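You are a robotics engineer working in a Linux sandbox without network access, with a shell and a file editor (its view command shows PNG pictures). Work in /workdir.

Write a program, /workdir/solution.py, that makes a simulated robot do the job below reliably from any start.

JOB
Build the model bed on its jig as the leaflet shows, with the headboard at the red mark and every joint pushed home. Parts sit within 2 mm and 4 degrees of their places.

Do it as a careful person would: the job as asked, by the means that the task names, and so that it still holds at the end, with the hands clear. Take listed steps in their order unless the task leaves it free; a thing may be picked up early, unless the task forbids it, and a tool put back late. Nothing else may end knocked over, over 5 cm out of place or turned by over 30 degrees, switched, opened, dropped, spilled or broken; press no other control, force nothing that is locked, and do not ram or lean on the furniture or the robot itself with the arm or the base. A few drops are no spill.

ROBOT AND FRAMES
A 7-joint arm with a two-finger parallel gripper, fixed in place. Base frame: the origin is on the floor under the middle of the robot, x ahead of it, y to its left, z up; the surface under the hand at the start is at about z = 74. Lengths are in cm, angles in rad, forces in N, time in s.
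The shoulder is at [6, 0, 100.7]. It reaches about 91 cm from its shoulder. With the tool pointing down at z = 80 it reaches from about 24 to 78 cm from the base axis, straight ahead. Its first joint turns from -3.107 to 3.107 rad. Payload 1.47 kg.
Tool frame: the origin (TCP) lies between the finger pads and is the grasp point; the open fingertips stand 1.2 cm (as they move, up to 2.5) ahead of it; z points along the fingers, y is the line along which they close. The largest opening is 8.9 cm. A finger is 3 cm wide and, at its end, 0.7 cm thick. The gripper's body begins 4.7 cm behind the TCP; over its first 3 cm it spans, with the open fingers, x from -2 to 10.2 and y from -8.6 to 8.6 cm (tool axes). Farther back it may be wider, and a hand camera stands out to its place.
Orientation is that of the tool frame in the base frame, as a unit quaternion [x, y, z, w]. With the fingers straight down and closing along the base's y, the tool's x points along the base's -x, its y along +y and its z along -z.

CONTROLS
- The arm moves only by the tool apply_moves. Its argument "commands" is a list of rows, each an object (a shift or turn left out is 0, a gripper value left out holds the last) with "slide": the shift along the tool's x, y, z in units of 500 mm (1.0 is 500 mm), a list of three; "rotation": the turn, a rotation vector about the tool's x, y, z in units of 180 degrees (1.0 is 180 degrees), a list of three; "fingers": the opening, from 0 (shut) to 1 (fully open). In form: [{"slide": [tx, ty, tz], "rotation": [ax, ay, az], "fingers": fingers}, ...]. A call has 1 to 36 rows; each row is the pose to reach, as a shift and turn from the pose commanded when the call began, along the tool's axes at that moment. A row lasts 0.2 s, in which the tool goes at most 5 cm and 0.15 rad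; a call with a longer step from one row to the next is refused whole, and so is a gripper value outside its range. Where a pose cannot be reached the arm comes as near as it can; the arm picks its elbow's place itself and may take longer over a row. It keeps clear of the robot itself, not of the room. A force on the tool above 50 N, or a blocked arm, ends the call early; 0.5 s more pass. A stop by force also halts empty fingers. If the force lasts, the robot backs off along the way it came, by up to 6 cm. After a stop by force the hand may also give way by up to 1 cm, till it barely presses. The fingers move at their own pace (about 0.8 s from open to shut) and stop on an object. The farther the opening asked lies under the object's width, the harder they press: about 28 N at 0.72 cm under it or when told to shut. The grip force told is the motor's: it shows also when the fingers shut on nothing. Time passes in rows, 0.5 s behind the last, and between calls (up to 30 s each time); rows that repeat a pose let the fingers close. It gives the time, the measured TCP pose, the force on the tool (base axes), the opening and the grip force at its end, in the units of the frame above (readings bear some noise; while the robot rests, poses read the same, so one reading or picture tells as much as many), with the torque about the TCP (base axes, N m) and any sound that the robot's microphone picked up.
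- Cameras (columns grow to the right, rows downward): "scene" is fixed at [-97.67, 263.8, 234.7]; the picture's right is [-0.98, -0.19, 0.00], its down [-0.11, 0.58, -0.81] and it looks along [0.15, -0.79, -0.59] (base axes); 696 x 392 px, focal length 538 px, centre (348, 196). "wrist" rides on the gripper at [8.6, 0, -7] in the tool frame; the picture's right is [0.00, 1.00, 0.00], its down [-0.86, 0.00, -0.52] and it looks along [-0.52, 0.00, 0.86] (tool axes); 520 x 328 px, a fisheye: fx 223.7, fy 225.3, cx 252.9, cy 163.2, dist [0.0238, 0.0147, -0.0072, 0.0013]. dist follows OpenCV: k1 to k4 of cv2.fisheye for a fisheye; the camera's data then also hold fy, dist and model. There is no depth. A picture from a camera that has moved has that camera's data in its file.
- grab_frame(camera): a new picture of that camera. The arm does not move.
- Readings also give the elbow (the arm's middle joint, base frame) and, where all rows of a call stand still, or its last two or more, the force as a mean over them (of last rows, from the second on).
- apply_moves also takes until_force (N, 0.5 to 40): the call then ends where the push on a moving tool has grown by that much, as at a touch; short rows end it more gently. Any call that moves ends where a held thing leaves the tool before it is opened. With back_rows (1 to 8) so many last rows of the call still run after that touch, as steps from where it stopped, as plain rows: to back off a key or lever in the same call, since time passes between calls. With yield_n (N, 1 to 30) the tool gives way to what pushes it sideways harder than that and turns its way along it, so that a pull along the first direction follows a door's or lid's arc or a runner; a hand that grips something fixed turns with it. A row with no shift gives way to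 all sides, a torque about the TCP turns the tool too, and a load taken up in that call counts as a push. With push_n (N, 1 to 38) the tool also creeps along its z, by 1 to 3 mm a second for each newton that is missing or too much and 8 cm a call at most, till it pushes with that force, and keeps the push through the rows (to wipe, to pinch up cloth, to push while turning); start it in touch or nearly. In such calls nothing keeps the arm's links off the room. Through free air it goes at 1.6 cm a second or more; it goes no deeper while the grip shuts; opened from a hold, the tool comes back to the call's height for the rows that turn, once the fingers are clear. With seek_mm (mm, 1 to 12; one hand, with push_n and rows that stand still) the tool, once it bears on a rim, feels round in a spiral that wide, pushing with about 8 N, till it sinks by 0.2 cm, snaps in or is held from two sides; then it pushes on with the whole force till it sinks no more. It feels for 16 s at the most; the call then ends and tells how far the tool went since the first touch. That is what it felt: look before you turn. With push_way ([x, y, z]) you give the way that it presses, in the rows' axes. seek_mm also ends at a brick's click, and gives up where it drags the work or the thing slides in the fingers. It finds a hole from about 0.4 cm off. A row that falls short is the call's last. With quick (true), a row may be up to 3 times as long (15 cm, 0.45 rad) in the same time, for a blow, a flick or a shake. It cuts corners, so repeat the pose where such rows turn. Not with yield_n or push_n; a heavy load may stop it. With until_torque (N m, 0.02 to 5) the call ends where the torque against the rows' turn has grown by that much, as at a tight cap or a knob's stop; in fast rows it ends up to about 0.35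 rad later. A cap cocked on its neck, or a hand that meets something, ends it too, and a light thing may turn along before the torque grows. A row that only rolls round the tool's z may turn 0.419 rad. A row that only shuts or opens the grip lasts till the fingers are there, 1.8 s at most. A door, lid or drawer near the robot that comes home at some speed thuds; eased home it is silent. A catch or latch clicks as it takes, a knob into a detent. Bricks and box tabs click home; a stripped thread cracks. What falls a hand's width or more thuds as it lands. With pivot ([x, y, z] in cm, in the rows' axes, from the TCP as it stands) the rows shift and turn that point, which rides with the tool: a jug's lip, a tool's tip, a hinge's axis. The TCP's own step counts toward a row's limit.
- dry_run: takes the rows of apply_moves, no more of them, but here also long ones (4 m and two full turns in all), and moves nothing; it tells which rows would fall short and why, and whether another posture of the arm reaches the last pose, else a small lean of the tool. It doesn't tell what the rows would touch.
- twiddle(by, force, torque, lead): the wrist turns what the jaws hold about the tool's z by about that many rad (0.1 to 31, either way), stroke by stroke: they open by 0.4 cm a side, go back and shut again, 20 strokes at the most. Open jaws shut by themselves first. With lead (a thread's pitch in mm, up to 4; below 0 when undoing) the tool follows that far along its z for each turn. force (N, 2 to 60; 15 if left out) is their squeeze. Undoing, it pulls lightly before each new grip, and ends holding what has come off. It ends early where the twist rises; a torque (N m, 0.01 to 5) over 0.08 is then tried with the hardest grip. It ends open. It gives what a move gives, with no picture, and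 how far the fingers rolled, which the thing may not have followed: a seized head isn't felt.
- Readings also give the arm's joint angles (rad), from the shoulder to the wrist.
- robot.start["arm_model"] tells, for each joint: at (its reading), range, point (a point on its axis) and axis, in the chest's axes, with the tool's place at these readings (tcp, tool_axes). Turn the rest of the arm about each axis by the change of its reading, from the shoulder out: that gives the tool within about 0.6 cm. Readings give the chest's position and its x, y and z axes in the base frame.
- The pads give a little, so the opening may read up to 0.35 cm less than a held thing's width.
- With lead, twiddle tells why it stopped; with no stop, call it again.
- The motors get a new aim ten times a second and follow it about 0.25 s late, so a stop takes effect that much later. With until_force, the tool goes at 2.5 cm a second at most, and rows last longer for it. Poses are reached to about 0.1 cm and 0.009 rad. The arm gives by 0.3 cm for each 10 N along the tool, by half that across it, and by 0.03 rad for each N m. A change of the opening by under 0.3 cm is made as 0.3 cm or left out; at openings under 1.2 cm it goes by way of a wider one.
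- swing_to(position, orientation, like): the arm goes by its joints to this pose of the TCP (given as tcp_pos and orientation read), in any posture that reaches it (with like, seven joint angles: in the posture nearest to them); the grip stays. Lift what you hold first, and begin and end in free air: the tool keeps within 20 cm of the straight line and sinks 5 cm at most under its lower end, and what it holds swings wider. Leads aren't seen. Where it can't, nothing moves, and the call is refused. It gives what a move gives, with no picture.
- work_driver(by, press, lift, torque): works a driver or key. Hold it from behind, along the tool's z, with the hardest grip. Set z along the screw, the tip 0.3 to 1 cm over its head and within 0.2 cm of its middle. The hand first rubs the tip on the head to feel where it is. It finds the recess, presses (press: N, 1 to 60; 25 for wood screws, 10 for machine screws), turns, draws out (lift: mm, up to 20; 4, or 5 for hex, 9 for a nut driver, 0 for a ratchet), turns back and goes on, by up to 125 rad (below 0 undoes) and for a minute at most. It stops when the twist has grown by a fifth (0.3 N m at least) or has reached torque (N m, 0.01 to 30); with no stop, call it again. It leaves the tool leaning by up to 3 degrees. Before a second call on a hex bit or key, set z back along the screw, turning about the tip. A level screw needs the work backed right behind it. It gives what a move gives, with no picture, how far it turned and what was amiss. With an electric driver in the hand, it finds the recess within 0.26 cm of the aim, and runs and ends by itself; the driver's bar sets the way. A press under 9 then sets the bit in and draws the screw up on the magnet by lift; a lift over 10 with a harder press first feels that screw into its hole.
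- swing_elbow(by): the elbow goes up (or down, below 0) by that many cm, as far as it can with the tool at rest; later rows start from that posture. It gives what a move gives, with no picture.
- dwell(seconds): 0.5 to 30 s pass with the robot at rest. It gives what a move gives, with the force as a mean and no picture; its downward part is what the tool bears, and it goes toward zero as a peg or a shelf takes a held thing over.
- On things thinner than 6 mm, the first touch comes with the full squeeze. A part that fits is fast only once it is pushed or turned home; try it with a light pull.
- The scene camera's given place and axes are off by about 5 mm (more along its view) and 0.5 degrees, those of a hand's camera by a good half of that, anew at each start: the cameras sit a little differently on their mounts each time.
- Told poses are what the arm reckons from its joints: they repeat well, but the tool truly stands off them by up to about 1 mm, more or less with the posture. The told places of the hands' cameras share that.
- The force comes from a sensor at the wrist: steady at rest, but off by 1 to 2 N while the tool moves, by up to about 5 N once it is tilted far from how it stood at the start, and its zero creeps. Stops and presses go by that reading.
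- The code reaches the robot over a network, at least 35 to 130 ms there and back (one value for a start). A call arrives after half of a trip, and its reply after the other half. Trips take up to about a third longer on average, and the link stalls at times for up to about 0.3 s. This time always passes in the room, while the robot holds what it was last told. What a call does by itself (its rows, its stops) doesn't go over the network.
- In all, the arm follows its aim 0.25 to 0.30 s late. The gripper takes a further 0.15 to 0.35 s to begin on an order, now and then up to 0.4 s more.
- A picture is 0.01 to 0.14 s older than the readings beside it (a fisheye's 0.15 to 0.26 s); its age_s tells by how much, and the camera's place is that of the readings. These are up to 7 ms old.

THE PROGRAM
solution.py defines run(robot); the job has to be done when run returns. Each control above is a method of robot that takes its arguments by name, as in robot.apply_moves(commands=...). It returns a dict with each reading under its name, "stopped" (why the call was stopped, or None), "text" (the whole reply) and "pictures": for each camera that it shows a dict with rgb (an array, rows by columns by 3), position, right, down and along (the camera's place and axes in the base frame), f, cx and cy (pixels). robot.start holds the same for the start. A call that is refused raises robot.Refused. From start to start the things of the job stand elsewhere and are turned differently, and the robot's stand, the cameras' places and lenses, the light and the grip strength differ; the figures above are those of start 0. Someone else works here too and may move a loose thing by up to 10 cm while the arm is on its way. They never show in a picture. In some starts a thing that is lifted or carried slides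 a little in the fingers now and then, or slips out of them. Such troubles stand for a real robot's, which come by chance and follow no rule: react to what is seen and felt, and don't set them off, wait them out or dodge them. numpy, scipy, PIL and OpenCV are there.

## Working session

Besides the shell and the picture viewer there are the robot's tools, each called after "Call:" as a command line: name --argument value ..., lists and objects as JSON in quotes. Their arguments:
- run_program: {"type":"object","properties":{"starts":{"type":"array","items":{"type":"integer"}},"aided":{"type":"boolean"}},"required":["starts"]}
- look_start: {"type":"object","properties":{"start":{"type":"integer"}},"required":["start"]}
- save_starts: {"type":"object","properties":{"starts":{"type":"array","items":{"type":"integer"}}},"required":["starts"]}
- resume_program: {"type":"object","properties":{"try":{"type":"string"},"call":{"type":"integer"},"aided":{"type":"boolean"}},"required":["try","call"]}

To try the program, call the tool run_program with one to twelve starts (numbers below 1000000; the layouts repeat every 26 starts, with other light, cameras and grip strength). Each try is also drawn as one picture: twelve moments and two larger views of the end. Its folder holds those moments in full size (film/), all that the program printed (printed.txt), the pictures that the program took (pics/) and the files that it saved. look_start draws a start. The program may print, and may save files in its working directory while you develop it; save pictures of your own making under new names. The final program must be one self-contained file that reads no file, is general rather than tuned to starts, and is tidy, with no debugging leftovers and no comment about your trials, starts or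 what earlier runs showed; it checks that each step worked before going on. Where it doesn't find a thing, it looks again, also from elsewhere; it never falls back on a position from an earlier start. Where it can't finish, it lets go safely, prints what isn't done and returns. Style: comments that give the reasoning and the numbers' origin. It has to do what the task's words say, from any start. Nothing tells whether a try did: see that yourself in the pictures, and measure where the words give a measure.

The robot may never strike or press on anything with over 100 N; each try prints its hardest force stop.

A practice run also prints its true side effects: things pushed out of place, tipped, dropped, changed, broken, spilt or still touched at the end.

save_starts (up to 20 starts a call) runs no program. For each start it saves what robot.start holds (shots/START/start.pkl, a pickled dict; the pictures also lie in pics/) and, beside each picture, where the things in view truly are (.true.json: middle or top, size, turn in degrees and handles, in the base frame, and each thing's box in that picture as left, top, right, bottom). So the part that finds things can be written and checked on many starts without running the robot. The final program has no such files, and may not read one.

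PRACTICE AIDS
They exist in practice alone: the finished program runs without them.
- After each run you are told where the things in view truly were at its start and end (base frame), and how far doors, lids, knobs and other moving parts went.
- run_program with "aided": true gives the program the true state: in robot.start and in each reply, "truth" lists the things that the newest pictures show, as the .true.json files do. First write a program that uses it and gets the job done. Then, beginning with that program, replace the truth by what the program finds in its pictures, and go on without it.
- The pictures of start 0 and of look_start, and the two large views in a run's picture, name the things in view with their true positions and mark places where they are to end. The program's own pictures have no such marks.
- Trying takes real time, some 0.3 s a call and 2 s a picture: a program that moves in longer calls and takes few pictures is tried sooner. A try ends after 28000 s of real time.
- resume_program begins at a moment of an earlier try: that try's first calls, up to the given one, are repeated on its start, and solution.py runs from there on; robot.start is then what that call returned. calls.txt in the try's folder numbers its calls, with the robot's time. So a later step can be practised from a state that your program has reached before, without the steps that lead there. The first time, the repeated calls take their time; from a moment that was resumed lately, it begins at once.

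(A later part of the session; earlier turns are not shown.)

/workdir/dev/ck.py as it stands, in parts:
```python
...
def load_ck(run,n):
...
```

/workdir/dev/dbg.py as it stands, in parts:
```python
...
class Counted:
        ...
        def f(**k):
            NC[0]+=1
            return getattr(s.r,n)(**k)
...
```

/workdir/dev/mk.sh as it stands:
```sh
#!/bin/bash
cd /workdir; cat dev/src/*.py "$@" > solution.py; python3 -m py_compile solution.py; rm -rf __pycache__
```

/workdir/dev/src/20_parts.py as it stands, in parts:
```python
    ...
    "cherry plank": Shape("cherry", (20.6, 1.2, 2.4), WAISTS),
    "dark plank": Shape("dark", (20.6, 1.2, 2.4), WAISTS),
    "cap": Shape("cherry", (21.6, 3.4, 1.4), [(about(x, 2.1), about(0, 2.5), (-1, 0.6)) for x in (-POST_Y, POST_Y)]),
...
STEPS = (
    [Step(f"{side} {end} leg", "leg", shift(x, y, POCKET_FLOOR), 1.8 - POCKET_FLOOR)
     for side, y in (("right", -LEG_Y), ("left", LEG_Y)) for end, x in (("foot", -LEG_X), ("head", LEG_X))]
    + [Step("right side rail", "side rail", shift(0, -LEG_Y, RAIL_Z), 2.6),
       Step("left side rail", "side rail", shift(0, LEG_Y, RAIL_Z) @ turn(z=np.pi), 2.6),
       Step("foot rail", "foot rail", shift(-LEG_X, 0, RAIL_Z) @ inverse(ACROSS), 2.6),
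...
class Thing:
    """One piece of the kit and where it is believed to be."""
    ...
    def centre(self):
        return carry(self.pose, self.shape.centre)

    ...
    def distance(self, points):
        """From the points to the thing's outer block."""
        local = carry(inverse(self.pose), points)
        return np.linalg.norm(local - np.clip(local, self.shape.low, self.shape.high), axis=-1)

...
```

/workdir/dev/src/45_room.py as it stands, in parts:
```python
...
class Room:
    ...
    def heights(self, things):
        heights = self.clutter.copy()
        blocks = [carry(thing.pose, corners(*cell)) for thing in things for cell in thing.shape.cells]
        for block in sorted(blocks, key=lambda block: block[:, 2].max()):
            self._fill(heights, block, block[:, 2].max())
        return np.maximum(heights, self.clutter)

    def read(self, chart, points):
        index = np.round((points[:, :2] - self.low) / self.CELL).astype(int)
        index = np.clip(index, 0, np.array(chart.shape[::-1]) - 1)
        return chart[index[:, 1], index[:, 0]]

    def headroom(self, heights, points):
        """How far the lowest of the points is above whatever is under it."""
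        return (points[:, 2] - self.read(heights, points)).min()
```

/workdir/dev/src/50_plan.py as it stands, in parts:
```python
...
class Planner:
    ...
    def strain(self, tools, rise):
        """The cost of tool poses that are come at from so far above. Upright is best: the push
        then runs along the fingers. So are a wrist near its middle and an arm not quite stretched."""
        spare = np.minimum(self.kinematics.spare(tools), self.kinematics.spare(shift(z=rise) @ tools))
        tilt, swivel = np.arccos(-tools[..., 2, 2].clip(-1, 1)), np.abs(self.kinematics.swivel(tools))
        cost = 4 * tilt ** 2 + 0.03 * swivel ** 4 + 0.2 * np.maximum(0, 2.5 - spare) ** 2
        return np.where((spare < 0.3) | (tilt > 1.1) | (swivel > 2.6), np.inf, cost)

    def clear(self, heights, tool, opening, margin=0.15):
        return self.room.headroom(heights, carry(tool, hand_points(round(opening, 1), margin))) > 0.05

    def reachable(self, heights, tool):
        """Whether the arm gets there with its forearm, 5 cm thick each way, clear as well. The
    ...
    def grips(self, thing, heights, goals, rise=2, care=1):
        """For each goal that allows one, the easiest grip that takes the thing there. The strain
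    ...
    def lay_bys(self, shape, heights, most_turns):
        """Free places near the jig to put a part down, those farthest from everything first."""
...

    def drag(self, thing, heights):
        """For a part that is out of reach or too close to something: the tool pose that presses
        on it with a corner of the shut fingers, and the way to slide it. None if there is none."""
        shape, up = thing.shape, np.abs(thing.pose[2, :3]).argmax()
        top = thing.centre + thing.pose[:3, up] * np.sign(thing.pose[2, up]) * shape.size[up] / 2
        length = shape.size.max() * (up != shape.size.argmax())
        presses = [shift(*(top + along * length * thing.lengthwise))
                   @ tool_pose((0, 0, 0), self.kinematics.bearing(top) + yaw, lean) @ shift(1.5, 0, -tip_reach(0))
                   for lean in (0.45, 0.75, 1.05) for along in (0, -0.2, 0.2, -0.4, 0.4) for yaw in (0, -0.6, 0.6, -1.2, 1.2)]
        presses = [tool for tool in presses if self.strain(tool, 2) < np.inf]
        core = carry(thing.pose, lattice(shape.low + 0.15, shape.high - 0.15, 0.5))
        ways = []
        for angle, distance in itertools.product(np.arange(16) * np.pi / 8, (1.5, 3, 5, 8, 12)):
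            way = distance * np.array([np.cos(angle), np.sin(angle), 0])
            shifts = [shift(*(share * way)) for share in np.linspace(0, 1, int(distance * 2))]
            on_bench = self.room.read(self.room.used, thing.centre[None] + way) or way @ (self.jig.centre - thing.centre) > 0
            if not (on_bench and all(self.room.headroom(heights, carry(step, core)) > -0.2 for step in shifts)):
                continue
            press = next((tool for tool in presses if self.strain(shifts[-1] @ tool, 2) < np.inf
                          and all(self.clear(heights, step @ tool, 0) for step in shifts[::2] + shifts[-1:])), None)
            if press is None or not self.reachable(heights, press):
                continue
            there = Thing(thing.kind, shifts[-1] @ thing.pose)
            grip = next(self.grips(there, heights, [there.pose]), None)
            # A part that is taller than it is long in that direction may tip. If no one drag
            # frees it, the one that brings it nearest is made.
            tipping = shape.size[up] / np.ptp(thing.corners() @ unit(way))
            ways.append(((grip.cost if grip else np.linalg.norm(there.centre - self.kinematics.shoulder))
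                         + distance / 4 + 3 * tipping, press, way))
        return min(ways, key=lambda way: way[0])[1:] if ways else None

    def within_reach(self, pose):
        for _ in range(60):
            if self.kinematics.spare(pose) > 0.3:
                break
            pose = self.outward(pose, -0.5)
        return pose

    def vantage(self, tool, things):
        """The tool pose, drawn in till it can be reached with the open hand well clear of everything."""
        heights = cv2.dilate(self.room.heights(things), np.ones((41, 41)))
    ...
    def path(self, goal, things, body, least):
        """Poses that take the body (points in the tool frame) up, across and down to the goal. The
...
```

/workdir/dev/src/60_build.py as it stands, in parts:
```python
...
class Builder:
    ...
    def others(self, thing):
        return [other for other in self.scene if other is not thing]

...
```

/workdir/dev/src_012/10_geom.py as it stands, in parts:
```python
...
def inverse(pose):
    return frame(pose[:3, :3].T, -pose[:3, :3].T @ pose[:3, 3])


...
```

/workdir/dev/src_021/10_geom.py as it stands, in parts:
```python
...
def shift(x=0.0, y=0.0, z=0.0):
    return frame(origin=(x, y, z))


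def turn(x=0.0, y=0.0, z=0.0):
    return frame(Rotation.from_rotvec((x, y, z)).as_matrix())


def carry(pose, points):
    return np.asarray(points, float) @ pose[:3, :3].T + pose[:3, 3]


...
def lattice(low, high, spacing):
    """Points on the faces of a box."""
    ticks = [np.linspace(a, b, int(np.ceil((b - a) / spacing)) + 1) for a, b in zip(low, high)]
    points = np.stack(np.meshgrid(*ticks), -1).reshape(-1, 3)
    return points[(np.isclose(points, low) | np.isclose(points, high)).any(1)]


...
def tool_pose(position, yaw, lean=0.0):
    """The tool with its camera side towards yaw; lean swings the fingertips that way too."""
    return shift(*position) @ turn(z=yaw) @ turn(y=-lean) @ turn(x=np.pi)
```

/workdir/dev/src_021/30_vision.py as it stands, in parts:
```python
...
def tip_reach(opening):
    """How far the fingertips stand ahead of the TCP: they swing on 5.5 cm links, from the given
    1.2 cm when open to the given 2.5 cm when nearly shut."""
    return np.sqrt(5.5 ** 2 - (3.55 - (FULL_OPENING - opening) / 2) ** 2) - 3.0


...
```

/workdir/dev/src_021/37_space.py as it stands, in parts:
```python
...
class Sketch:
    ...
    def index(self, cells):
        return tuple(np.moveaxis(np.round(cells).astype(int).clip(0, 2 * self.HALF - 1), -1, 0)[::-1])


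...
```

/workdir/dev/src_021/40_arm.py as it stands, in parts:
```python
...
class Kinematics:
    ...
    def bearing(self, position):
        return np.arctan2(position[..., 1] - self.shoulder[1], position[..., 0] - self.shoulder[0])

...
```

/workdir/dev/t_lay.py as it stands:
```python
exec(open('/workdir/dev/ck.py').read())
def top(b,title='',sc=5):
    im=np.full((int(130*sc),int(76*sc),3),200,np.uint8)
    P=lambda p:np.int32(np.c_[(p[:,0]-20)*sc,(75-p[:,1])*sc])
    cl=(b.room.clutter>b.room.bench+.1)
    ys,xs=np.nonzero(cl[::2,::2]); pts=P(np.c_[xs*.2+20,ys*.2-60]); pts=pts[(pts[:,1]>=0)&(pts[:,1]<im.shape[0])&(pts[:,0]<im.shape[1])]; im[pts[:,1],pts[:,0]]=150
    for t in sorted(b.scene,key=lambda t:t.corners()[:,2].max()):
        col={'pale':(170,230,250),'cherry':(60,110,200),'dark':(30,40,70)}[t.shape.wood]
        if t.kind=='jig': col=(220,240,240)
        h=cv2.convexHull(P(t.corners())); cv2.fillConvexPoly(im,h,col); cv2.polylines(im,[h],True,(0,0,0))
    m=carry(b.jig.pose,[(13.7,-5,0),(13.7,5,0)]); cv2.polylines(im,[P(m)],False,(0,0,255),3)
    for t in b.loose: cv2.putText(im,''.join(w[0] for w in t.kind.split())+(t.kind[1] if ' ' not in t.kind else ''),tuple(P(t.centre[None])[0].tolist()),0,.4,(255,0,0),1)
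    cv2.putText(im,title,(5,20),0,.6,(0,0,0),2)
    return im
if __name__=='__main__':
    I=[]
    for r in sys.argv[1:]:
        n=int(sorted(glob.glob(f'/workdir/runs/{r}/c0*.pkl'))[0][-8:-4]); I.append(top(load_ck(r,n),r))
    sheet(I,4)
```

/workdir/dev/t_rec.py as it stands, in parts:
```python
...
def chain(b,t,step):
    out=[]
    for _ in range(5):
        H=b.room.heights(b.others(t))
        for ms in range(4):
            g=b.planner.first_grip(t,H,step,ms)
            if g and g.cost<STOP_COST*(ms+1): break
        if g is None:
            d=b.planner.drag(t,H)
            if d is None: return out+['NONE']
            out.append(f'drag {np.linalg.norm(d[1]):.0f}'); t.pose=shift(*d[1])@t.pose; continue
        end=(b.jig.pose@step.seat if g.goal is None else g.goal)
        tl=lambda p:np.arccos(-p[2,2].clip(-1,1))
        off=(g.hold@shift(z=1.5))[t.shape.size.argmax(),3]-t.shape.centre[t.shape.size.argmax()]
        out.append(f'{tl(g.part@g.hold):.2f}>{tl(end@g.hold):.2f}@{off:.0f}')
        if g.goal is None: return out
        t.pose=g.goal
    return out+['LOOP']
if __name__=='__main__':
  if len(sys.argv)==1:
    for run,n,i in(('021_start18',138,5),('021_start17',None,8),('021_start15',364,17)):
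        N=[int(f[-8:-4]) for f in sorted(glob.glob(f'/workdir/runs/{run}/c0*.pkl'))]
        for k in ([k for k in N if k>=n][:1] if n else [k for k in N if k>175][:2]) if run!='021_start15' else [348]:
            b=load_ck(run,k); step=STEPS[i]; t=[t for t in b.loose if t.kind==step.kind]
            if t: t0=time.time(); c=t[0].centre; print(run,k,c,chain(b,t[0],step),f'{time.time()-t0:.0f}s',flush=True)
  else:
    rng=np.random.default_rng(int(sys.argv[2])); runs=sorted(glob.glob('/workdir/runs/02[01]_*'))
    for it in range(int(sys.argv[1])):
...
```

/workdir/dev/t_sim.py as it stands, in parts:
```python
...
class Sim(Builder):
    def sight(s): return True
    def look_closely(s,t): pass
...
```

View /workdir/dev/a.png

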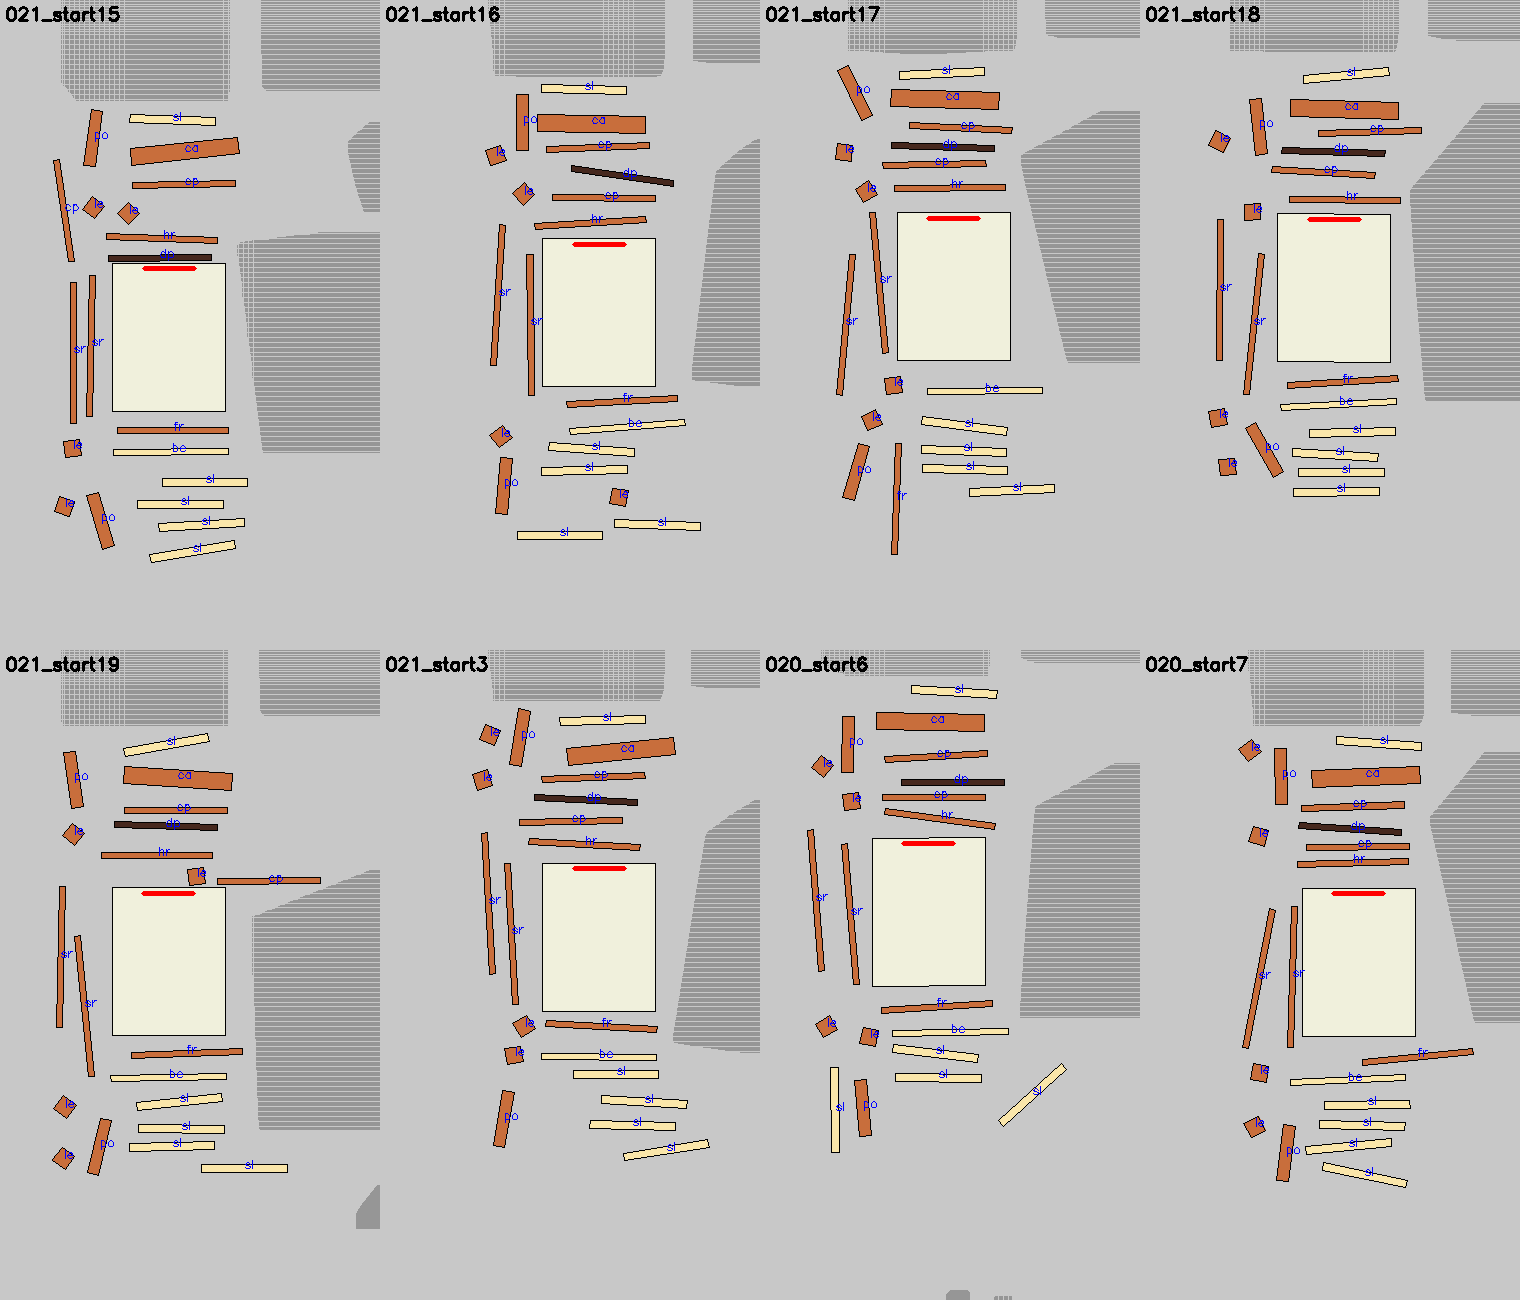

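```bash
cd /workdir && python3 - <<'E'
p='dev/src/50_plan.py'; s=open(p).read()
a=s.index('    def drag(self, thing, heights):'); b=s.index('    def within_reach')
s=s[:a]+'''    def drag(self, thing, heights):
        """For a part that is out of reach or too close to something: the tool pose that presses
        on it with a corner of the shut fingers, and the way to slide it. None if there is none."""
        shape, up = thing.shape, np.abs(thing.pose[2, :3]).argmax()
        top = thing.centre + thing.pose[:3, up] * np.sign(thing.pose[2, up]) * shape.size[up] / 2
        length = shape.size.max() * (up != shape.size.argmax())
        presses = [shift(*(top + along * length * thing.lengthwise))
                   @ tool_pose((0, 0, 0), self.kinematics.bearing(top) + yaw, lean) @ shift(1.5, 0, -tip_reach(0))
                   for lean in (0.45, 0.75, 1.05) for along in (0, -0.2, 0.2, -0.4, 0.4)
                   for yaw in (0, -0.6, 0.6, -1.2, 1.2, -1.8, 1.8)]
        presses = [tool for tool in presses if self.strain(tool, 2) < np.inf and self.clear(heights, tool, 0)
                   and self.reachable(heights, tool)]
        core = carry(thing.pose, lattice(shape.low + 0.15, shape.high - 0.15, 0.5))
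        places = np.array([place[:3, 3] for place in self.lay_bys(shape, heights, 0)[:8]] or [self.jig.centre])

        def remoteness(point):
            return np.linalg.norm((places - point)[:, :2], axis=1).min()

        ways = []
        heading = np.arctan2(*thing.pose[1::-1, (up + 1) % 3])
        for angle in heading + np.arange(16) * np.pi / 8:
            along = np.array([np.cos(angle), np.sin(angle), 0])
            # With a friction of 0.6 on the bench, a part tips once this ratio passes 0.8.
            tipping = (shape.size[up] * np.abs(along @ thing.pose[:3, :3]) / shape.size).max()
            tools = presses
            for first, last in itertools.pairwise((0, 1.5, 3, 5, 8, 12, 17)):
                shifts = [shift(*(by * along)) for by in np.arange(last, first, -0.5)]
                there = Thing(thing.kind, shifts[0] @ thing.pose)
                on_bench = self.room.read(self.room.used, there.centre[None]) or along @ (self.jig.centre - top) > 0
                if not on_bench or any(self.room.headroom(heights, carry(step, core)) < -0.2 for step in shifts):
                    break
                tools = [tool for tool in tools if self.strain(shifts[0] @ tool, 2) < np.inf
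                         and all(self.clear(heights, step @ tool, 0) for step in shifts[::3])]
                if not tools:
                    break
                grip = next(self.grips(there, heights, [there.pose]), None)
                # If no one drag frees the part, it is at least brought nearer to an open place.
                if grip or remoteness(there.centre) < remoteness(top) - 1:
                    cost = grip.cost + last / 4 if grip else 20 + remoteness(there.centre)
                    ways.append((cost + 30 * max(0, tipping - 0.7), tools[0], last * along))
        return min(ways, key=lambda way: way[0])[1:] if ways else None

'''+s[b:]
open(p,'w').write(s)
E
python3 -V
cat > dev/t_near.py <<'E'
# upright parts put next to the assembly / other things at their step
exec(open('/workdir/dev/t_rec.py').read().split("if __name__")[0])
if __name__=='__main__':
  if len(sys.argv)==1:
    for k in (330,348):
      k=[n for n in (int(f[-8:-4]) for f in sorted(glob.glob('/workdir/runs/021_start15/c0*.pkl'))) if n>=k][0]
      b=load_ck('021_start15',k); t=[t for t in b.loose if t.kind=='dark plank'][0]; t0=time.time()
      print(k,len(b.built),t.centre,t.pose[2,:3],chain(b,t,STEPS[17]),t.centre,f'{time.time()-t0:.0f}s',flush=True)
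  else:
    rng=np.random.default_rng(int(sys.argv[2])); runs=sorted(glob.glob('/workdir/runs/02[01]_*')); it=0
    while it<int(sys.argv[1]):
        d=runs[rng.integers(len(runs))]; C=sorted(glob.glob(d+'/c0*.pkl')); b=load_ck(os.path.basename(d),int(C[rng.integers(len(C))][-8:-4]))
        step=next((s for s in STEPS if s not in b.built),None)
        if step is None or b.held or STEPS.index(step)<int(sys.argv[3]): continue
        c=[t for t in b.loose if t.kind==step.kind]
        if not c: continue
        t=min(c,key=lambda t:b.jig.distance(t.centre)); H=b.room.heights(b.others(t)); H2=cv2.dilate(H,np.ones((9,9)))
        for _ in range(300):
            a=rng.random()*7; v=(4+6*rng.random())*np.array([np.cos(a),np.sin(a),0])
            pose=shift(*(t.centre+v))@turn(z=rng.normal(0,.2))@shift(*-t.centre)@t.pose; P=carry(pose,lattice(t.shape.low,t.shape.high,.4))
            if b.room.headroom(H2,P)>-.05 and min(b.jig.distance(P))<float(sys.argv[4]): break
        else: continue
        it+=1; t.pose=pose; t0=time.time(); c=t.centre
        print(os.path.basename(d),step.name,carry(inverse(b.jig.pose),c)[:2].round(0),f'gap {min(b.jig.distance(P)):.1f}',chain(b,t,step),f'{time.time()-t0:.0f}s',flush=True)
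E
sed -i "s/out.append(f'drag {np.linalg.norm(d\[1\]):.0f}')/out.append(f'drag {np.linalg.norm(d[1]):.0f} x{abs(unit(d[1])@t.lengthwise):.1f} lean {np.arccos(-d[0][2,2]):.1f}')/" dev/t_rec.py
python3 dev/t_near.py & timeout 550 python3 dev/t_near.py 14 1 16 3; wait
```

```text
Python 3.13.15
020_start7 plank 2 [18. -1.] gap 2.3 ['0.30>0.30@-9', '0.00>0.00@0'] 1s
020_start7 plank 3 [19. -3.] gap 1.4 ['0.00>0.00@2'] 0s
021_start15 plank 2 [18.  6.] gap 0.5 ['0.30>0.30@2'] 0s
021_start19 plank 2 [20. -2.] gap 2.7 ['0.01>0.00@0'] 0s
020_start12 plank 3 [21.  9.] gap 2.1 ['0.00>0.00@0'] 0s
331 15 [51.977 23.374 75.111] [ 0.001 -0.     1.   ] ['drag 5 x0.9 lean 0.4', '0.00>0.00@-2'] [47.343 25.25  75.111] 3s
021_start15 plank 2 [-18.   7.] gap 2.8 ['0.82>0.75@0', '0.00>0.00@0'] 1s
020_start12 plank 2 [19.  3.] gap 0.9 ['0.15>0.15@2'] 0s
021_start19 plank 1 [ 17. -13.] gap 0.7 ['0.15>0.15@-1'] 0s
021_start15 plank 2 [-18.   8.] gap 2.5 ['0.82>0.75@0', '0.00>0.00@0'] 0s
020_start12 plank 3 [18. -4.] gap 1.7 ['0.30>0.30@2'] 0s
020_start7 plank 2 [17.  5.] gap 1.5 ['0.15>0.15@-8', '0.00>0.00@0'] 0s
348 17 [51.973 23.326 75.113] [ 0.001 -0.001  1.   ] ['drag 5 x0.9 lean 1.1', '0.15>0.15@6', '0.00>0.00@0'] [ 45.829 -20.479  75.128] 4s
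020_start7 plank 2 [18. -2.] gap 1.9 ['drag 3 x0.9 lean 0.4', '0.00>0.00@0'] 2s
021_start15 plank 2 [-19.   9.] gap 2.9 ['0.82>0.75@0', '0.00>0.00@0'] 1s
021_start19 plank 3 [ 19. -16.] gap 1.7 ['0.00>0.00@2'] 0s
```

```bash
cd /workdir && python3 - <<'E'
p='dev/src/50_plan.py'; s=open(p).read()
s=s.replace("heading + np.arange(16) * np.pi / 8:\n            along","heading + np.arange(24) * np.pi / 12:\n            along").replace("30 * max(0, tipping - 0.7)","30 * max(0, tipping - 0.55)")
open(p,'w').write(s)
E
(python3 dev/t_near.py; timeout 400 python3 dev/t_near.py 25 2 0 1.5) & timeout 550 python3 dev/t_near.py 25 3 14 1.2 > dev/o2.txt; wait; cat dev/o2.txt
```

```text
331 15 [51.977 23.374 75.111] [ 0.001 -0.     1.   ] ['drag 5 x1.0 lean 0.4', '0.00>0.00@-2'] [47.137 24.629 75.111] 3s
348 17 [51.973 23.326 75.113] [ 0.001 -0.001  1.   ] ['drag 5 x1.0 lean 1.1', '0.30>0.30@-5', '0.00>0.00@0'] [51.829 29.521 75.128] 5s
021_start19 foot rail [-16.   2.] gap 0.6 ['0.00>0.00@0'] 0s
021_start16 right foot leg [15. 15.] gap 1.1 ['0.00>0.00@1'] 0s
021_start3 foot rail [-18.   9.] gap 0.6 ['0.00>0.00@-2'] 0s
021_start17 centre beam [-18.  -8.] gap 1.5 ['0.00>0.00@-6', '0.75>0.82@0', '0.82>0.75@-0', '0.00>0.00@3'] 34s
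020_start12 plank 3 [18.  4.] gap 1.1 ['0.30>0.30@-6', '0.00>0.00@0'] 0s
020_start12 centre beam [-17.  -1.] gap 0.8 ['0.15>0.15@1'] 0s
021_start18 left side rail [-2. 14.] gap 0.5 ['0.00>0.00@-2'] 1s
020_start14 plank 1 [18. -1.] gap 1.2 ['drag 2 x1.0 lean 0.4', '0.15>0.15@0'] 3s
020_start9 centre beam [-19.   4.] gap 1.1 ['0.00>0.00@3'] 0s
020_start9 right head leg [16. 14.] gap 0.6 ['0.00>0.00@1'] 0s
020_start14 slat 1 [-19.   0.] gap 1.3 ['0.00>0.00@0'] 0s
021_start18 left side rail [-3. 14.] gap 0.9 ['0.60>0.97@-6', '0.82>0.75@-0', '0.00>0.00@0'] 3s
021_start15 left side rail [ 8. 14.] gap 0.6 ['0.00>0.00@0'] 0s
020_start12 centre beam [-17.  -6.] gap 0.9 ['0.30>0.30@-0'] 0s
021_start18 left side rail [-5. 14.] gap 1.2 ['0.60>0.97@-5', '0.82>0.75@-0', '0.00>0.00@0'] 3s
020_start12 left side rail [-2. 14.] gap 0.6 ['0.00>0.00@-2'] 0s
021_start19 plank 3 [ 17. -14.] gap 1.3 ['0.15>0.15@1'] 0s
021_start17 centre beam [-18. -19.] gap 1.2 ['0.60>0.97@3', '0.82>0.75@-0', '0.00>0.00@3'] 23s
020_start14 centre beam [-17.   4.] gap 0.7 ['0.00>0.00@4'] 0s
020_start9 slat 1 [-19. -15.] gap 0.6 ['0.15>0.15@2'] 0s
020_start7 left foot leg [15. 15.] gap 1.3 ['0.00>0.00@1'] 0s
021_start18 right head leg [10. 14.] gap 1.2 ['0.00>0.00@1'] 0s
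021_start17 centre beam [-16.  -8.] gap 0.6 ['0.00>0.00@-6', '0.75>0.82@0', '0.82>0.75@-0', '0.00>0.00@3'] 34s
020_start13 centre beam [-16.   6.] gap 0.6 ['0.00>0.00@-8', '0.00>0.00@3'] 0s
021_start16 right foot leg [15. 15.] gap 1.4 ['0.00>0.00@1'] 0s
020_start14 plank 1 [18.  2.] gap 1.0 ['0.00>0.00@-3', '0.15>0.15@0'] 1s
021_start19 plank 1 [ 16. -12.] gap 0.8 ['0.00>0.00@2'] 0s
021_start16 plank 1 [18. -4.] gap 0.8 ['drag 1 x1.0 lean 0.4', '0.00>0.00@0'] 2s
020_start6 plank 2 [16. -7.] gap 0.7 ['0.15>0.15@7', '0.00>0.00@0'] 1s
021_start16 plank 2 [18. -4.] gap 0.8 ['0.15>0.15@2'] 0s
020_start9 plank 1 [18.  2.] gap 0.9 ['0.00>0.00@-2'] 0s
020_start13 plank 2 [18.  3.] gap 1.0 ['0.30>0.30@-5', '0.00>0.00@0'] 0s
021_start3 plank 2 [19. -1.] gap 1.2 ['0.00>0.00@0'] 0s
021_start19 plank 2 [19.  5.] gap 0.8 ['0.15>0.15@-2'] 0s
021_start19 plank 3 [ 18. -12.] gap 1.0 ['0.00>0.00@-2'] 0s
020_start9 plank 1 [16. -2.] gap 0.6 ['drag 5 x1.0 lean 0.8', '0.00>0.00@-3', '0.15>0.15@0'] 4s
020_start9 plank 1 [17.  4.] gap 0.5 ['0.00>0.00@-3', '0.15>0.15@0'] 0s
020_start12 plank 1 [19. -8.] gap 1.1 ['0.30>0.30@6', '0.15>0.15@0'] 0s
020_start12 plank 1 [17. -0.] gap 0.9 ['drag 5 x1.0 lean 0.8', '0.15>0.15@0'] 3s
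021_start16 plank 2 [18. -8.] gap 0.9 ['0.00>0.00@-4', '0.00>0.00@0'] 0s
021_start16 plank 1 [17. -1.] gap 0.8 ['drag 2 x1.0 lean 0.8', '0.00>0.00@-3', '0.15>0.15@0'] 3s
021_start15 plank 1 [22. 15.] gap 0.7 ['0.15>0.15@0'] 0s
020_start7 plank 3 [20. 10.] gap 0.9 ['0.00>0.00@2'] 0s
020_start7 plank 2 [17.  2.] gap 0.5 ['drag 8 x1.0 lean 1.1', '0.15>0.15@-3', '0.00>0.00@0'] 4s
020_start12 plank 1 [17. -5.] gap 0.8 ['drag 5 x1.0 lean 0.8', '0.15>0.15@0'] 3s
020_start12 plank 1 [17.  4.] gap 1.0 ['0.15>0.15@-6', '0.15>0.15@0'] 0s
021_start19 plank 1 [ 16. -11.] gap 0.9 ['0.15>0.15@2'] 0s
020_start14 plank 1 [18. -8.] gap 0.9 ['drag 5 x1.0 lean 0.4', '0.15>0.15@-1'] 3s
021_start16 plank 1 [16. -1.] gap 0.5 ['drag 8 x1.0 lean 1.1', '0.00>0.00@-4', '0.15>0.15@0'] 4s
021_start19 plank 2 [18. -0.] gap 1.0 ['0.01>0.00@-2'] 0s
```

```bash
cd /workdir; sed -i 's/def sight(s): return True/def sight(s,doubt=0): return True/' dev/t_sim.py; (timeout 560 python3 dev/t_sim.py 0 2 4 6 8 > dev/o1.txt 2>&1 &  timeout 560 python3 dev/t_sim.py 1 3 5 7 9 > dev/o2.txt 2>&1; wait); cut -c1-420 dev/o1.txt dev/o2.txt
```

```text
0 20 9s j3 1.0 j6 0.1 foot rail 2.6 tilt0.15 play0.9 j6 0.6@46,14 | slat 3.8 tilt0.60 play0.5 j6 0.9@52,-4 |   SWING [63.834 25.095 89.656] [ 52.761 -22.276  84.052] [ 0.787  0.675 -0.536  1.385  0.354  1.175  0.213] | post 3.9 tilt0.60 play1.6 j6 1.2@56,-10 | post 5.8 tilt0.00 play1.6 j6 1.0@58,-14 | post 3.6 tilt0.75 play1.6 j6 0.4@48,-4 | cap 3.1 tilt0.45 play1.6 j6 1.0@58,44
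2 20 5s j3 1.9 j6 -0.1 slat 3.6 tilt0.60 play0.9 j6 0.8@44,32 |   SWING [43.92  27.056 84.11 ] [43.92  32.459 83.699] [-1.035  0.906  1.398  2.445 -0.765  0.441 -0.685] | post 3.6 tilt0.75 play1.6 j6 1.3@48,-10 | post 3.6 tilt0.75 play1.6 j6 0.5@48,-10 | cap 2.7 tilt0.45 play1.6 j6 0.7
4 20 8s j3 2.6 j6 -0.0 drag slat [-4.593 -1.976  0.   ] | slat 4.0 tilt0.75 play0.9 j6 1.0@46,-5 |   SWING [42.888 -2.599 84.201] [45.78  -5.491 83.699] [ 2.182  0.467 -2.094  2.837 -1.235  0.186  2.112] | post 3.7 tilt0.60 play1.6 j6 1.0@46,-5 | post 5.8 tilt0.00 play1.6 j6 1.1@60,-2 | post 3.6 tilt0.75 play1.6 j6 0.4@46,-5
6 20 8s j3 0.6 j6 -0.0 drag slat [-11.776  -2.31    0.   ] | slat 3.1 tilt0.30 play1.6 j6 1.1@46,1 | post 3.7 tilt0.60 play1.6 j6 1.2@46,-5 | post 6.1 tilt0.00 play1.6 j6 0.9@42,-9 | post 3.7 tilt0.60 play1.6 j6 1.1@46,-5 | cap 2.8 tilt0.45 play1.6 j6 0.9
8 20 4s j3 1.0 j6 0.1 slat 3.6 tilt0.30 play0.5 j6 0.7@56,-20 | post 3.6 tilt0.90 play1.6 j6 0.6@48,30 | post 3.7 tilt0.60 play1.6 j6 1.7@54,-26
1 20 9s j3 1.5 j6 -0.3 slat 4.0 tilt0.75 play0.9 j6 0.7@55,-10 | post 3.7 tilt0.75 play1.6 j6 1.4@49,-10 |   SWING [ 50.869 -10.423  88.952] [ 48.824 -10.423  91.491] [ 0.341  0.942 -0.844  1.213  0.303  2.    -0.508] | post 5.8 tilt0.00 play1.6 j6 1.0@53,-14 | post 3.6 tilt0.75 play1.6 j6 0.5@49,-10
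3 20 7s j3 1.9 j6 -0.3   SWING [55.298 29.04  86.879] [41.74  24.306 84.104] [ 0.097  0.49   0.51   1.742 -0.279  0.981  0.713] | slat 3.9 tilt0.75 play1.6 j6 0.7@56,-10 |   SWING [63.8   25.141 89.719] [ 44.366 -21.2    84.113] [ 0.659  0.636 -0.347  1.39   0.224  1.154  0.283] | post 3.9 tilt0.60 play1.6 j6 1.0@56,-10 | post 5.9 tilt0.00 play1.6 j6 1.2@70,-6 | post 3.6 tilt0.90 play1.6 j6 0.3@56,-10 | cap 3.3 tilt0
5 20 6s j3 0.9 j6 0.2 side rail 2.7 tilt0.15 play1.6 j6 0.6 | slat 3.2 tilt0.45 play1.6 j6 0.8@69,-20 | drag slat [-6.938  3.983  0.   ] | post 4.0 tilt0.60 play1.6 j6 1.6@55,-14 | post 3.8 tilt0.60 play1.6 j6 0.2@55,-14 | cap 2.7 tilt0.45 play1.6 j6 0.7
7 20 5s j3 0.8 j6 0.1 drag slat [-7.847 -1.556  0.   ] | post 3.7 tilt0.60 play1.6 j6 1.4@56,-15 |   SWING [ 48.878 -27.925  77.292] [ 53.997 -13.723  84.498] [-0.276  0.799 -0.637  1.65   0.883  1.424  0.422] |   SWING [69.186 24.062 95.589] [48.266 47.174 84.289] [ 0.18   0.854  0.395  0.862 -0.294  1.471  0.477] | post 3.8 tilt0.60 play1.6 j6 0.4@56,-15 |   SWING [ 55.696 -17.826  88.998] [ 55.696 -15.423  91.491]
9 20 4s j3 0.9 j6 -0.0 post 3.6 tilt0.75 play1.6 j6 0.6@43,24 |   SWING [64.329 13.93  95.828] [ 44.942 -33.377  84.235] [ 0.745  0.543 -0.686  1.452  0.35   1.271  0.026] | post 3.7 tilt0.60 play1.6 j6 1.4@49,-26 |   SWING [ 46.723 -25.563  88.998] [ 48.826 -25.563  91.491] [-1.542 -0.054  0.823  2.536  1.865  0.633 -2.356]
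```

```bash
cd /workdir && dev/mk.sh dev/dbg.py && rm -rf dev/src_022 && cp -r dev/src dev/src_022
```

```text
(no output)
```

Call:
run_program --starts '[15,17,18,19,3,1]'

```text
start 15: the program ran to its end; ended at 706 s after 410 calls; force stops 0; side effects: none; picture: runs/022_start15/film.png
truly, at the start (base frame, cm): model leg middle [45.7, 32.3, 76.8], turned 45.0 degrees; model leg middle [38.7, 33.4, 76.8], turned -128.0 degrees; model leg middle [32.9, -26.3, 76.8], turned -21.0 degrees; model leg middle [34.6, -14.7, 76.8], turned -82.0 degrees; long side rail middle [34.7, 4.4, 75.3], turned 90.0 degrees; long side rail middle [38.3, 5.9, 75.3], turned -91.0 degrees; foot rail middle [54.6, -11.1, 75.3], turned 0.0 degrees; notched head rail middle [52.4, 27.2, 75.3], turned 178.0 degrees; centre beam middle [54.2, -15.4, 74.7], turned 0.0 degrees; model slat middle [61.0, -21.5, 74.5], turned 0.0 degrees; model slat middle [56.1, -25.9, 74.5], turned 0.0 degrees; model slat middle [60.3, -30.0, 74.5], turned 4.0 degrees; model slat middle [58.5, -35.3, 74.5], turned 9.0 degrees; model slat middle [54.5, 50.9, 74.5], turned -2.0 degrees; forked post middle [38.7, 47.3, 75.0], turned -8.0 degrees; forked post middle [40.1, -29.1, 75.0], turned 16.0 degrees
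truly, at the end (base frame, cm): model leg middle [62.3, -4.0, 77.8], turned 0.0 degrees; model leg middle [62.3, 19.0, 77.8], turned -90.0 degrees; model leg middle [45.3, -3.9, 77.8], turned 0.0 degrees; model leg middle [45.3, 19.0, 77.8], turned -90.0 degrees; long side rail middle [62.3, 7.6, 79.3], turned 90.0 degrees; long side rail middle [45.3, 7.5, 79.3], turned -90.0 degrees; foot rail middle [53.9, -3.9, 79.3], turned 0.0 degrees; notched head rail middle [53.8, 19.0, 79.3], turned -180.0 degrees; centre beam middle [53.8, 7.6, 79.3], turned 90.0 degrees; model slat middle [53.8, 0.0, 80.5], turned 0.0 degrees; model slat middle [53.9, 3.7, 80.5], turned 0.0 degrees; model slat middle [53.8, 7.5, 80.5], turned 0.0 degrees; model slat middle [53.8, 11.4, 80.5], turned 0.0 degrees; model slat middle [53.8, 15.1, 80.5], turned 0.0 degrees; forked post middle [48.3, 19.1, 83.8], turned -90.0 degrees; forked post middle [59.3, 19.1, 83.8], turned 90.0 degrees
The bed is built.

start 17: the program ran to its end; ended at 824 s after 448 calls; force stops 0; side effects: none; picture: runs/022_start17/film.png
truly, at the start (base frame, cm): model leg middle [41.2, 36.5, 76.8], turned -57.0 degrees; model leg middle [36.9, 44.5, 76.8], turned -97.0 degrees; model leg middle [46.6, -2.2, 76.8], turned 6.0 degrees; model leg middle [42.3, -9.1, 76.8], turned -156.0 degrees; long side rail middle [37.1, 9.9, 75.3], turned 85.0 degrees; long side rail middle [43.9, 18.4, 75.3], turned -85.0 degrees; foot rail middle [47.2, -24.9, 75.3], turned 88.0 degrees; notched head rail middle [58.1, 37.3, 75.3], turned -180.0 degrees; centre beam middle [64.9, -3.3, 74.7], turned 0.0 degrees; model slat middle [60.8, -10.3, 74.5], turned -7.0 degrees; model slat middle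 [60.7, -15.3, 74.5], turned -2.0 degrees; model slat middle [60.9, -19.0, 74.5], turned -1.0 degrees; model slat middle [70.3, -23.2, 74.5], turned 3.0 degrees; model slat middle [56.4, 60.2, 74.5], turned 3.0 degrees; forked post middle [39.1, 56.3, 75.0], turned 25.0 degrees; forked post middle [39.2, -19.5, 75.0], turned -16.0 degrees
truly, at the end (base frame, cm): model leg middle [67.3, 29.0, 77.8], turned -90.0 degrees; model leg middle [50.3, 6.0, 77.8], turned -180.0 degrees; model leg middle [67.3, 6.0, 77.8], turned 0.0 degrees; model leg middle [50.3, 29.0, 77.8], turned -180.0 degrees; long side rail middle [67.3, 17.5, 79.3], turned 90.0 degrees; long side rail middle [50.3, 17.5, 79.3], turned -90.0 degrees; foot rail middle [58.8, 6.0, 79.3], turned 0.0 degrees; notched head rail middle [58.8, 29.0, 79.3], turned 180.0 degrees; centre beam middle [58.8, 17.5, 79.3], turned 90.0 degrees; model slat middle [58.8, 9.9, 80.5], turned 0.0 degrees; model slat middle [58.8, 13.7, 80.5], turned 0.0 degrees; model slat middle [58.8, 17.5, 80.5], turned 0.0 degrees; model slat middle [58.8, 21.3, 80.5], turned 0.0 degrees; model slat middle [58.8, 25.1, 80.5], turned 0.0 degrees; forked post middle [64.3, 29.0, 83.8], turned -90.0 degrees; forked post middle [53.3, 29.0, 83.8], turned -90.0 degrees
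left head leg: a part slipped out of the fingers
right side rail: the part does not sit right
left side rail: the part does not sit right
The bed is built.

start 18: the program ran to its end; ended at 1023 s after 514 calls; force stops 0; side effects: none; picture: runs/022_start18/film.png
truly, at the start (base frame, cm): model leg middle [42.4, 32.7, 76.8], turned -178.0 degrees; model leg middle [35.8, 46.7, 76.8], turned -27.0 degrees; model leg middle [35.7, -8.5, 76.8], turned 100.0 degrees; model leg middle [37.6, -18.3, 76.8], turned -175.0 degrees; long side rail middle [36.0, 17.0, 75.3], turned 90.0 degrees; long side rail middle [42.8, 10.2, 75.3], turned -96.0 degrees; foot rail middle [60.6, -1.2, 75.3], turned 4.0 degrees; notched head rail middle [60.9, 35.2, 75.3], turned 180.0 degrees; centre beam middle [59.8, -5.7, 74.7], turned 4.0 degrees; model slat middle [62.6, -11.2, 74.5], turned 2.0 degrees; model slat middle [59.2, -15.8, 74.5], turned -3.0 degrees; model slat middle [60.4, -19.4, 74.5], turned 0.0 degrees; model slat middle [59.5, -23.2, 74.5], turned -179.0 degrees; model slat middle [61.0, 60.0, 74.5], turned -174.0 degrees; forked post middle [43.5, 49.7, 75.0], turned 7.0 degrees; forked post middle [45.1, -14.9, 75.0], turned 30.0 degrees
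truly, at the end (base frame, cm): model leg middle [50.3, 29.1, 77.8], turned -180.0 degrees; model leg middle [67.3, 6.1, 77.8], turned -90.0 degrees; model leg middle [67.3, 29.1, 77.8], turned 90.0 degrees; model leg middle [50.3, 6.1, 77.8], turned -180.0 degrees; long side rail middle [67.4, 17.6, 79.3], turned 90.0 degrees; long side rail middle [50.3, 17.6, 79.3], turned -90.0 degrees; foot rail middle [58.8, 6.1, 79.3], turned 0.0 degrees; notched head rail middle [58.8, 29.1, 79.3], turned -180.0 degrees; centre beam middle [58.9, 17.6, 79.3], turned 90.0 degrees; model slat middle [58.8, 10.0, 80.5], turned 0.0 degrees; model slat middle [58.8, 17.6, 80.5], turned 0.0 degrees; model slat middle [58.8, 13.8, 80.5], turned 0.0 degrees; model slat middle [58.8, 21.4, 80.5], turned 180.0 degrees; model slat middle [58.8, 25.2, 80.5], turned 180.0 degrees; forked post middle [53.4, 29.1, 83.8], turned -90.0 degrees; forked post middle [64.4, 29.1, 83.8], turned 90.0 degrees
left foot leg: a part slipped out of the fingers
foot rail: a part slipped out of the fingers
foot rail: the grip missed
foot rail: a part lies the other way round
foot rail: a part lies the other way round
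right post: the part has slid in the fingers
right post: a part slipped out of the fingers
plank 3: a part slipped out of the fingers
slat 5: the slat cannot be gripped
slat 5: the slat cannot be gripped
slat 5: the slat cannot be gripped
slat 5: the slat cannot be gripped
slat 5: the slat cannot be gripped
slat 5: the slat cannot be gripped
slat 5: the slat cannot be gripped
slat 5: the slat cannot be gripped
slat 5: the slat cannot be gripped
slat 5: the slat cannot be gripped
slat 5: the slat cannot be gripped
slat 5: the slat cannot be gripped
Not done: slat 5, plank 3, cap

start 19: the program ran to its end; ended at 709 s after 389 calls; force stops 0; side effects: none; picture: runs/022_start19/film.png
truly, at the start (base frame, cm): model leg middle [34.8, 38.0, 76.8], turned 141.0 degrees; model leg middle [59.4, 29.5, 76.8], turned 8.0 degrees; model leg middle [32.6, -26.8, 76.8], turned -127.0 degrees; model leg middle [32.9, -16.5, 76.8], turned -127.0 degrees; long side rail middle [32.2, 13.5, 75.3], turned 89.0 degrees; long side rail middle [36.9, 3.6, 75.3], turned -85.0 degrees; foot rail middle [57.3, -5.8, 75.3], turned 2.0 degrees; notched head rail middle [51.5, 33.7, 75.3], turned 0.0 degrees; centre beam middle [53.7, -10.6, 74.7], turned 1.0 degrees; model slat middle [55.9, -15.5, 74.5], turned 6.0 degrees; model slat middle [56.2, -21.0, 74.5], turned -1.0 degrees; model slat middle [54.3, -24.4, 74.5], turned 1.0 degrees; model slat middle [68.7, -28.9, 74.5], turned 180.0 degrees; model slat middle [53.4, 55.8, 74.5], turned -170.0 degrees; forked post middle [34.9, 49.0, 75.0], turned 8.0 degrees; forked post middle [39.8, -24.4, 75.0], turned -14.0 degrees
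truly, at the end (base frame, cm): model leg middle [62.3, 24.1, 77.8], turned 90.0 degrees; model leg middle [45.3, 24.0, 77.8], turned -90.0 degrees; model leg middle [45.3, 1.0, 77.8], turned -90.0 degrees; model leg middle [62.3, 1.1, 77.8], turned -90.0 degrees; long side rail middle [62.3, 12.6, 79.3], turned 90.0 degrees; long side rail middle [45.3, 12.5, 79.3], turned -90.0 degrees; foot rail middle [53.9, 1.0, 79.3], turned 0.0 degrees; notched head rail middle [53.9, 24.0, 79.3], turned -180.0 degrees; centre beam middle [53.8, 12.5, 79.3], turned 90.0 degrees; model slat middle [53.9, 4.9, 80.5], turned 0.0 degrees; model slat middle [53.9, 12.5, 80.5], turned 0.0 degrees; model slat middle [53.9, 16.3, 80.5], turned 0.0 degrees; model slat middle [53.9, 8.7, 80.5], turned -180.0 degrees; model slat middle [53.9, 20.2, 80.5], turned -180.0 degrees; forked post middle [48.4, 24.0, 83.8], turned -90.0 degrees; forked post middle [59.4, 24.1, 83.8], turned 90.0 degrees
The bed is built.

start 3: the program ran to its end; ended at 689 s after 411 calls; force stops 0; side effects: none; picture: runs/022_start3/film.png
truly, at the start (base frame, cm): model leg middle [40.5, 48.9, 76.8], turned 18.0 degrees; model leg middle [41.9, 57.9, 76.8], turned -22.0 degrees; model leg middle [48.8, -0.2, 76.8], turned 123.0 degrees; model leg middle [46.8, -6.0, 76.8], turned -171.0 degrees; long side rail middle [41.7, 24.3, 75.3], turned 93.0 degrees; long side rail middle [46.2, 18.2, 75.3], turned -87.0 degrees; foot rail middle [64.3, -0.3, 75.3], turned -3.0 degrees; notched head rail middle [60.9, 36.1, 75.3], turned 177.0 degrees; centre beam middle [63.7, -6.5, 74.7], turned -1.0 degrees; model slat middle [67.2, -9.9, 74.5], turned 0.0 degrees; model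 slat middle [72.8, -15.5, 74.5], turned -3.0 degrees; model slat middle [70.5, -20.1, 74.5], turned -1.0 degrees; model slat middle [77.2, -25.0, 74.5], turned 9.0 degrees; model slat middle [64.5, 60.9, 74.5], turned -179.0 degrees; forked post middle [48.0, 57.4, 75.0], turned -10.0 degrees; forked post middle [44.7, -18.9, 75.0], turned -10.0 degrees
truly, at the end (base frame, cm): model leg middle [55.3, 29.1, 77.8], turned 0.0 degrees; model leg middle [72.3, 6.1, 77.8], turned -90.0 degrees; model leg middle [55.3, 6.1, 77.8], turned 90.0 degrees; model leg middle [72.3, 29.1, 77.8], turned -180.0 degrees; long side rail middle [72.4, 17.6, 79.3], turned 90.0 degrees; long side rail middle [55.3, 17.6, 79.3], turned -90.0 degrees; foot rail middle [63.9, 6.1, 79.3], turned 0.0 degrees; notched head rail middle [63.9, 29.1, 79.3], turned -180.0 degrees; centre beam middle [63.9, 17.6, 79.3], turned 90.0 degrees; model slat middle [63.9, 10.0, 80.5], turned 0.0 degrees; model slat middle [63.8, 13.8, 80.5], turned 0.0 degrees; model slat middle [63.9, 17.6, 80.5], turned 0.0 degrees; model slat middle [63.9, 21.4, 80.5], turned 0.0 degrees; model slat middle [63.9, 25.2, 80.5], turned 180.0 degrees; forked post middle [58.4, 29.1, 83.8], turned -90.0 degrees; forked post middle [69.4, 29.1, 83.8], turned -90.0 degrees
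The bed is built.

start 1: the program ran to its end; ended at 726 s after 363 calls; force stops 0; side effects: none; picture: runs/022_start1/film.png
truly, at the start (base frame, cm): model leg middle [40.3, 42.3, 76.8], turned 160.0 degrees; model leg middle [36.4, 56.6, 76.8], turned -178.0 degrees; model leg middle [37.5, -3.2, 76.8], turned 68.0 degrees; model leg middle [36.3, -15.1, 76.8], turned 165.0 degrees; long side rail middle [38.5, 17.5, 75.3], turned 92.0 degrees; long side rail middle [43.8, 19.6, 75.3], turned -86.0 degrees; foot rail middle [56.1, -0.8, 75.3], turned -6.0 degrees; notched head rail middle [70.1, 36.6, 75.3], turned -4.0 degrees; centre beam middle [57.5, -5.2, 74.7], turned -1.0 degrees; model slat middle [62.8, -10.0, 74.5], turned 3.0 degrees; model slat middle [59.3, -15.1, 74.5], turned -4.0 degrees; model slat middle [56.4, -22.6, 74.5], turned -1.0 degrees; model slat middle [57.9, -27.6, 74.5], turned -180.0 degrees; model slat middle [66.0, 60.5, 74.5], turned 4.0 degrees; forked post middle [42.8, 52.6, 75.0], turned -8.0 degrees; forked post middle [44.0, -17.2, 75.0], turned -10.0 degrees
truly, at the end (base frame, cm): model leg middle [50.3, 6.0, 77.8], turned 90.0 degrees; model leg middle [50.3, 29.0, 77.8], turned 90.0 degrees; model leg middle [67.3, 29.1, 77.8], turned 90.0 degrees; model leg middle [67.3, 6.1, 77.8], turned -180.0 degrees; long side rail middle [67.3, 17.5, 79.3], turned 90.0 degrees; long side rail middle [50.3, 17.6, 79.3], turned -90.0 degrees; foot rail middle [58.8, 6.0, 79.3], turned 0.0 degrees; notched head rail middle [44.5, 49.4, 74.6], turned -101.0 degrees; centre beam middle [57.5, -5.2, 74.7], turned -1.0 degrees; model slat middle [62.8, -10.0, 74.5], turned 3.0 degrees;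 model slat middle [59.3, -15.1, 74.5], turned -4.0 degrees; model slat middle [56.4, -22.6, 74.5], turned -1.0 degrees; model slat middle [57.9, -27.6, 74.5], turned -180.0 degrees; model slat middle [66.0, 60.5, 74.5], turned 4.0 degrees; forked post middle [42.1, 52.7, 75.0], turned -10.0 degrees; forked post middle [44.0, -17.2, 75.0], turned -10.0 degrees
head rail: a part slipped out of the fingers
head rail: a part is not where it was
head rail: the grip missed
head rail: the grip missed
head rail: the grip missed
head rail: the grip missed
head rail: the grip missed
head rail: the grip missed
head rail: the grip missed
head rail: a part slipped out of the fingers
head rail: the grip missed
head rail: the grip missed
Not done: head rail, centre beam, slat 1, slat 2, slat 3, slat 4, slat 5, right post, left post, plank 1, plank 2, plank 3, cap
```

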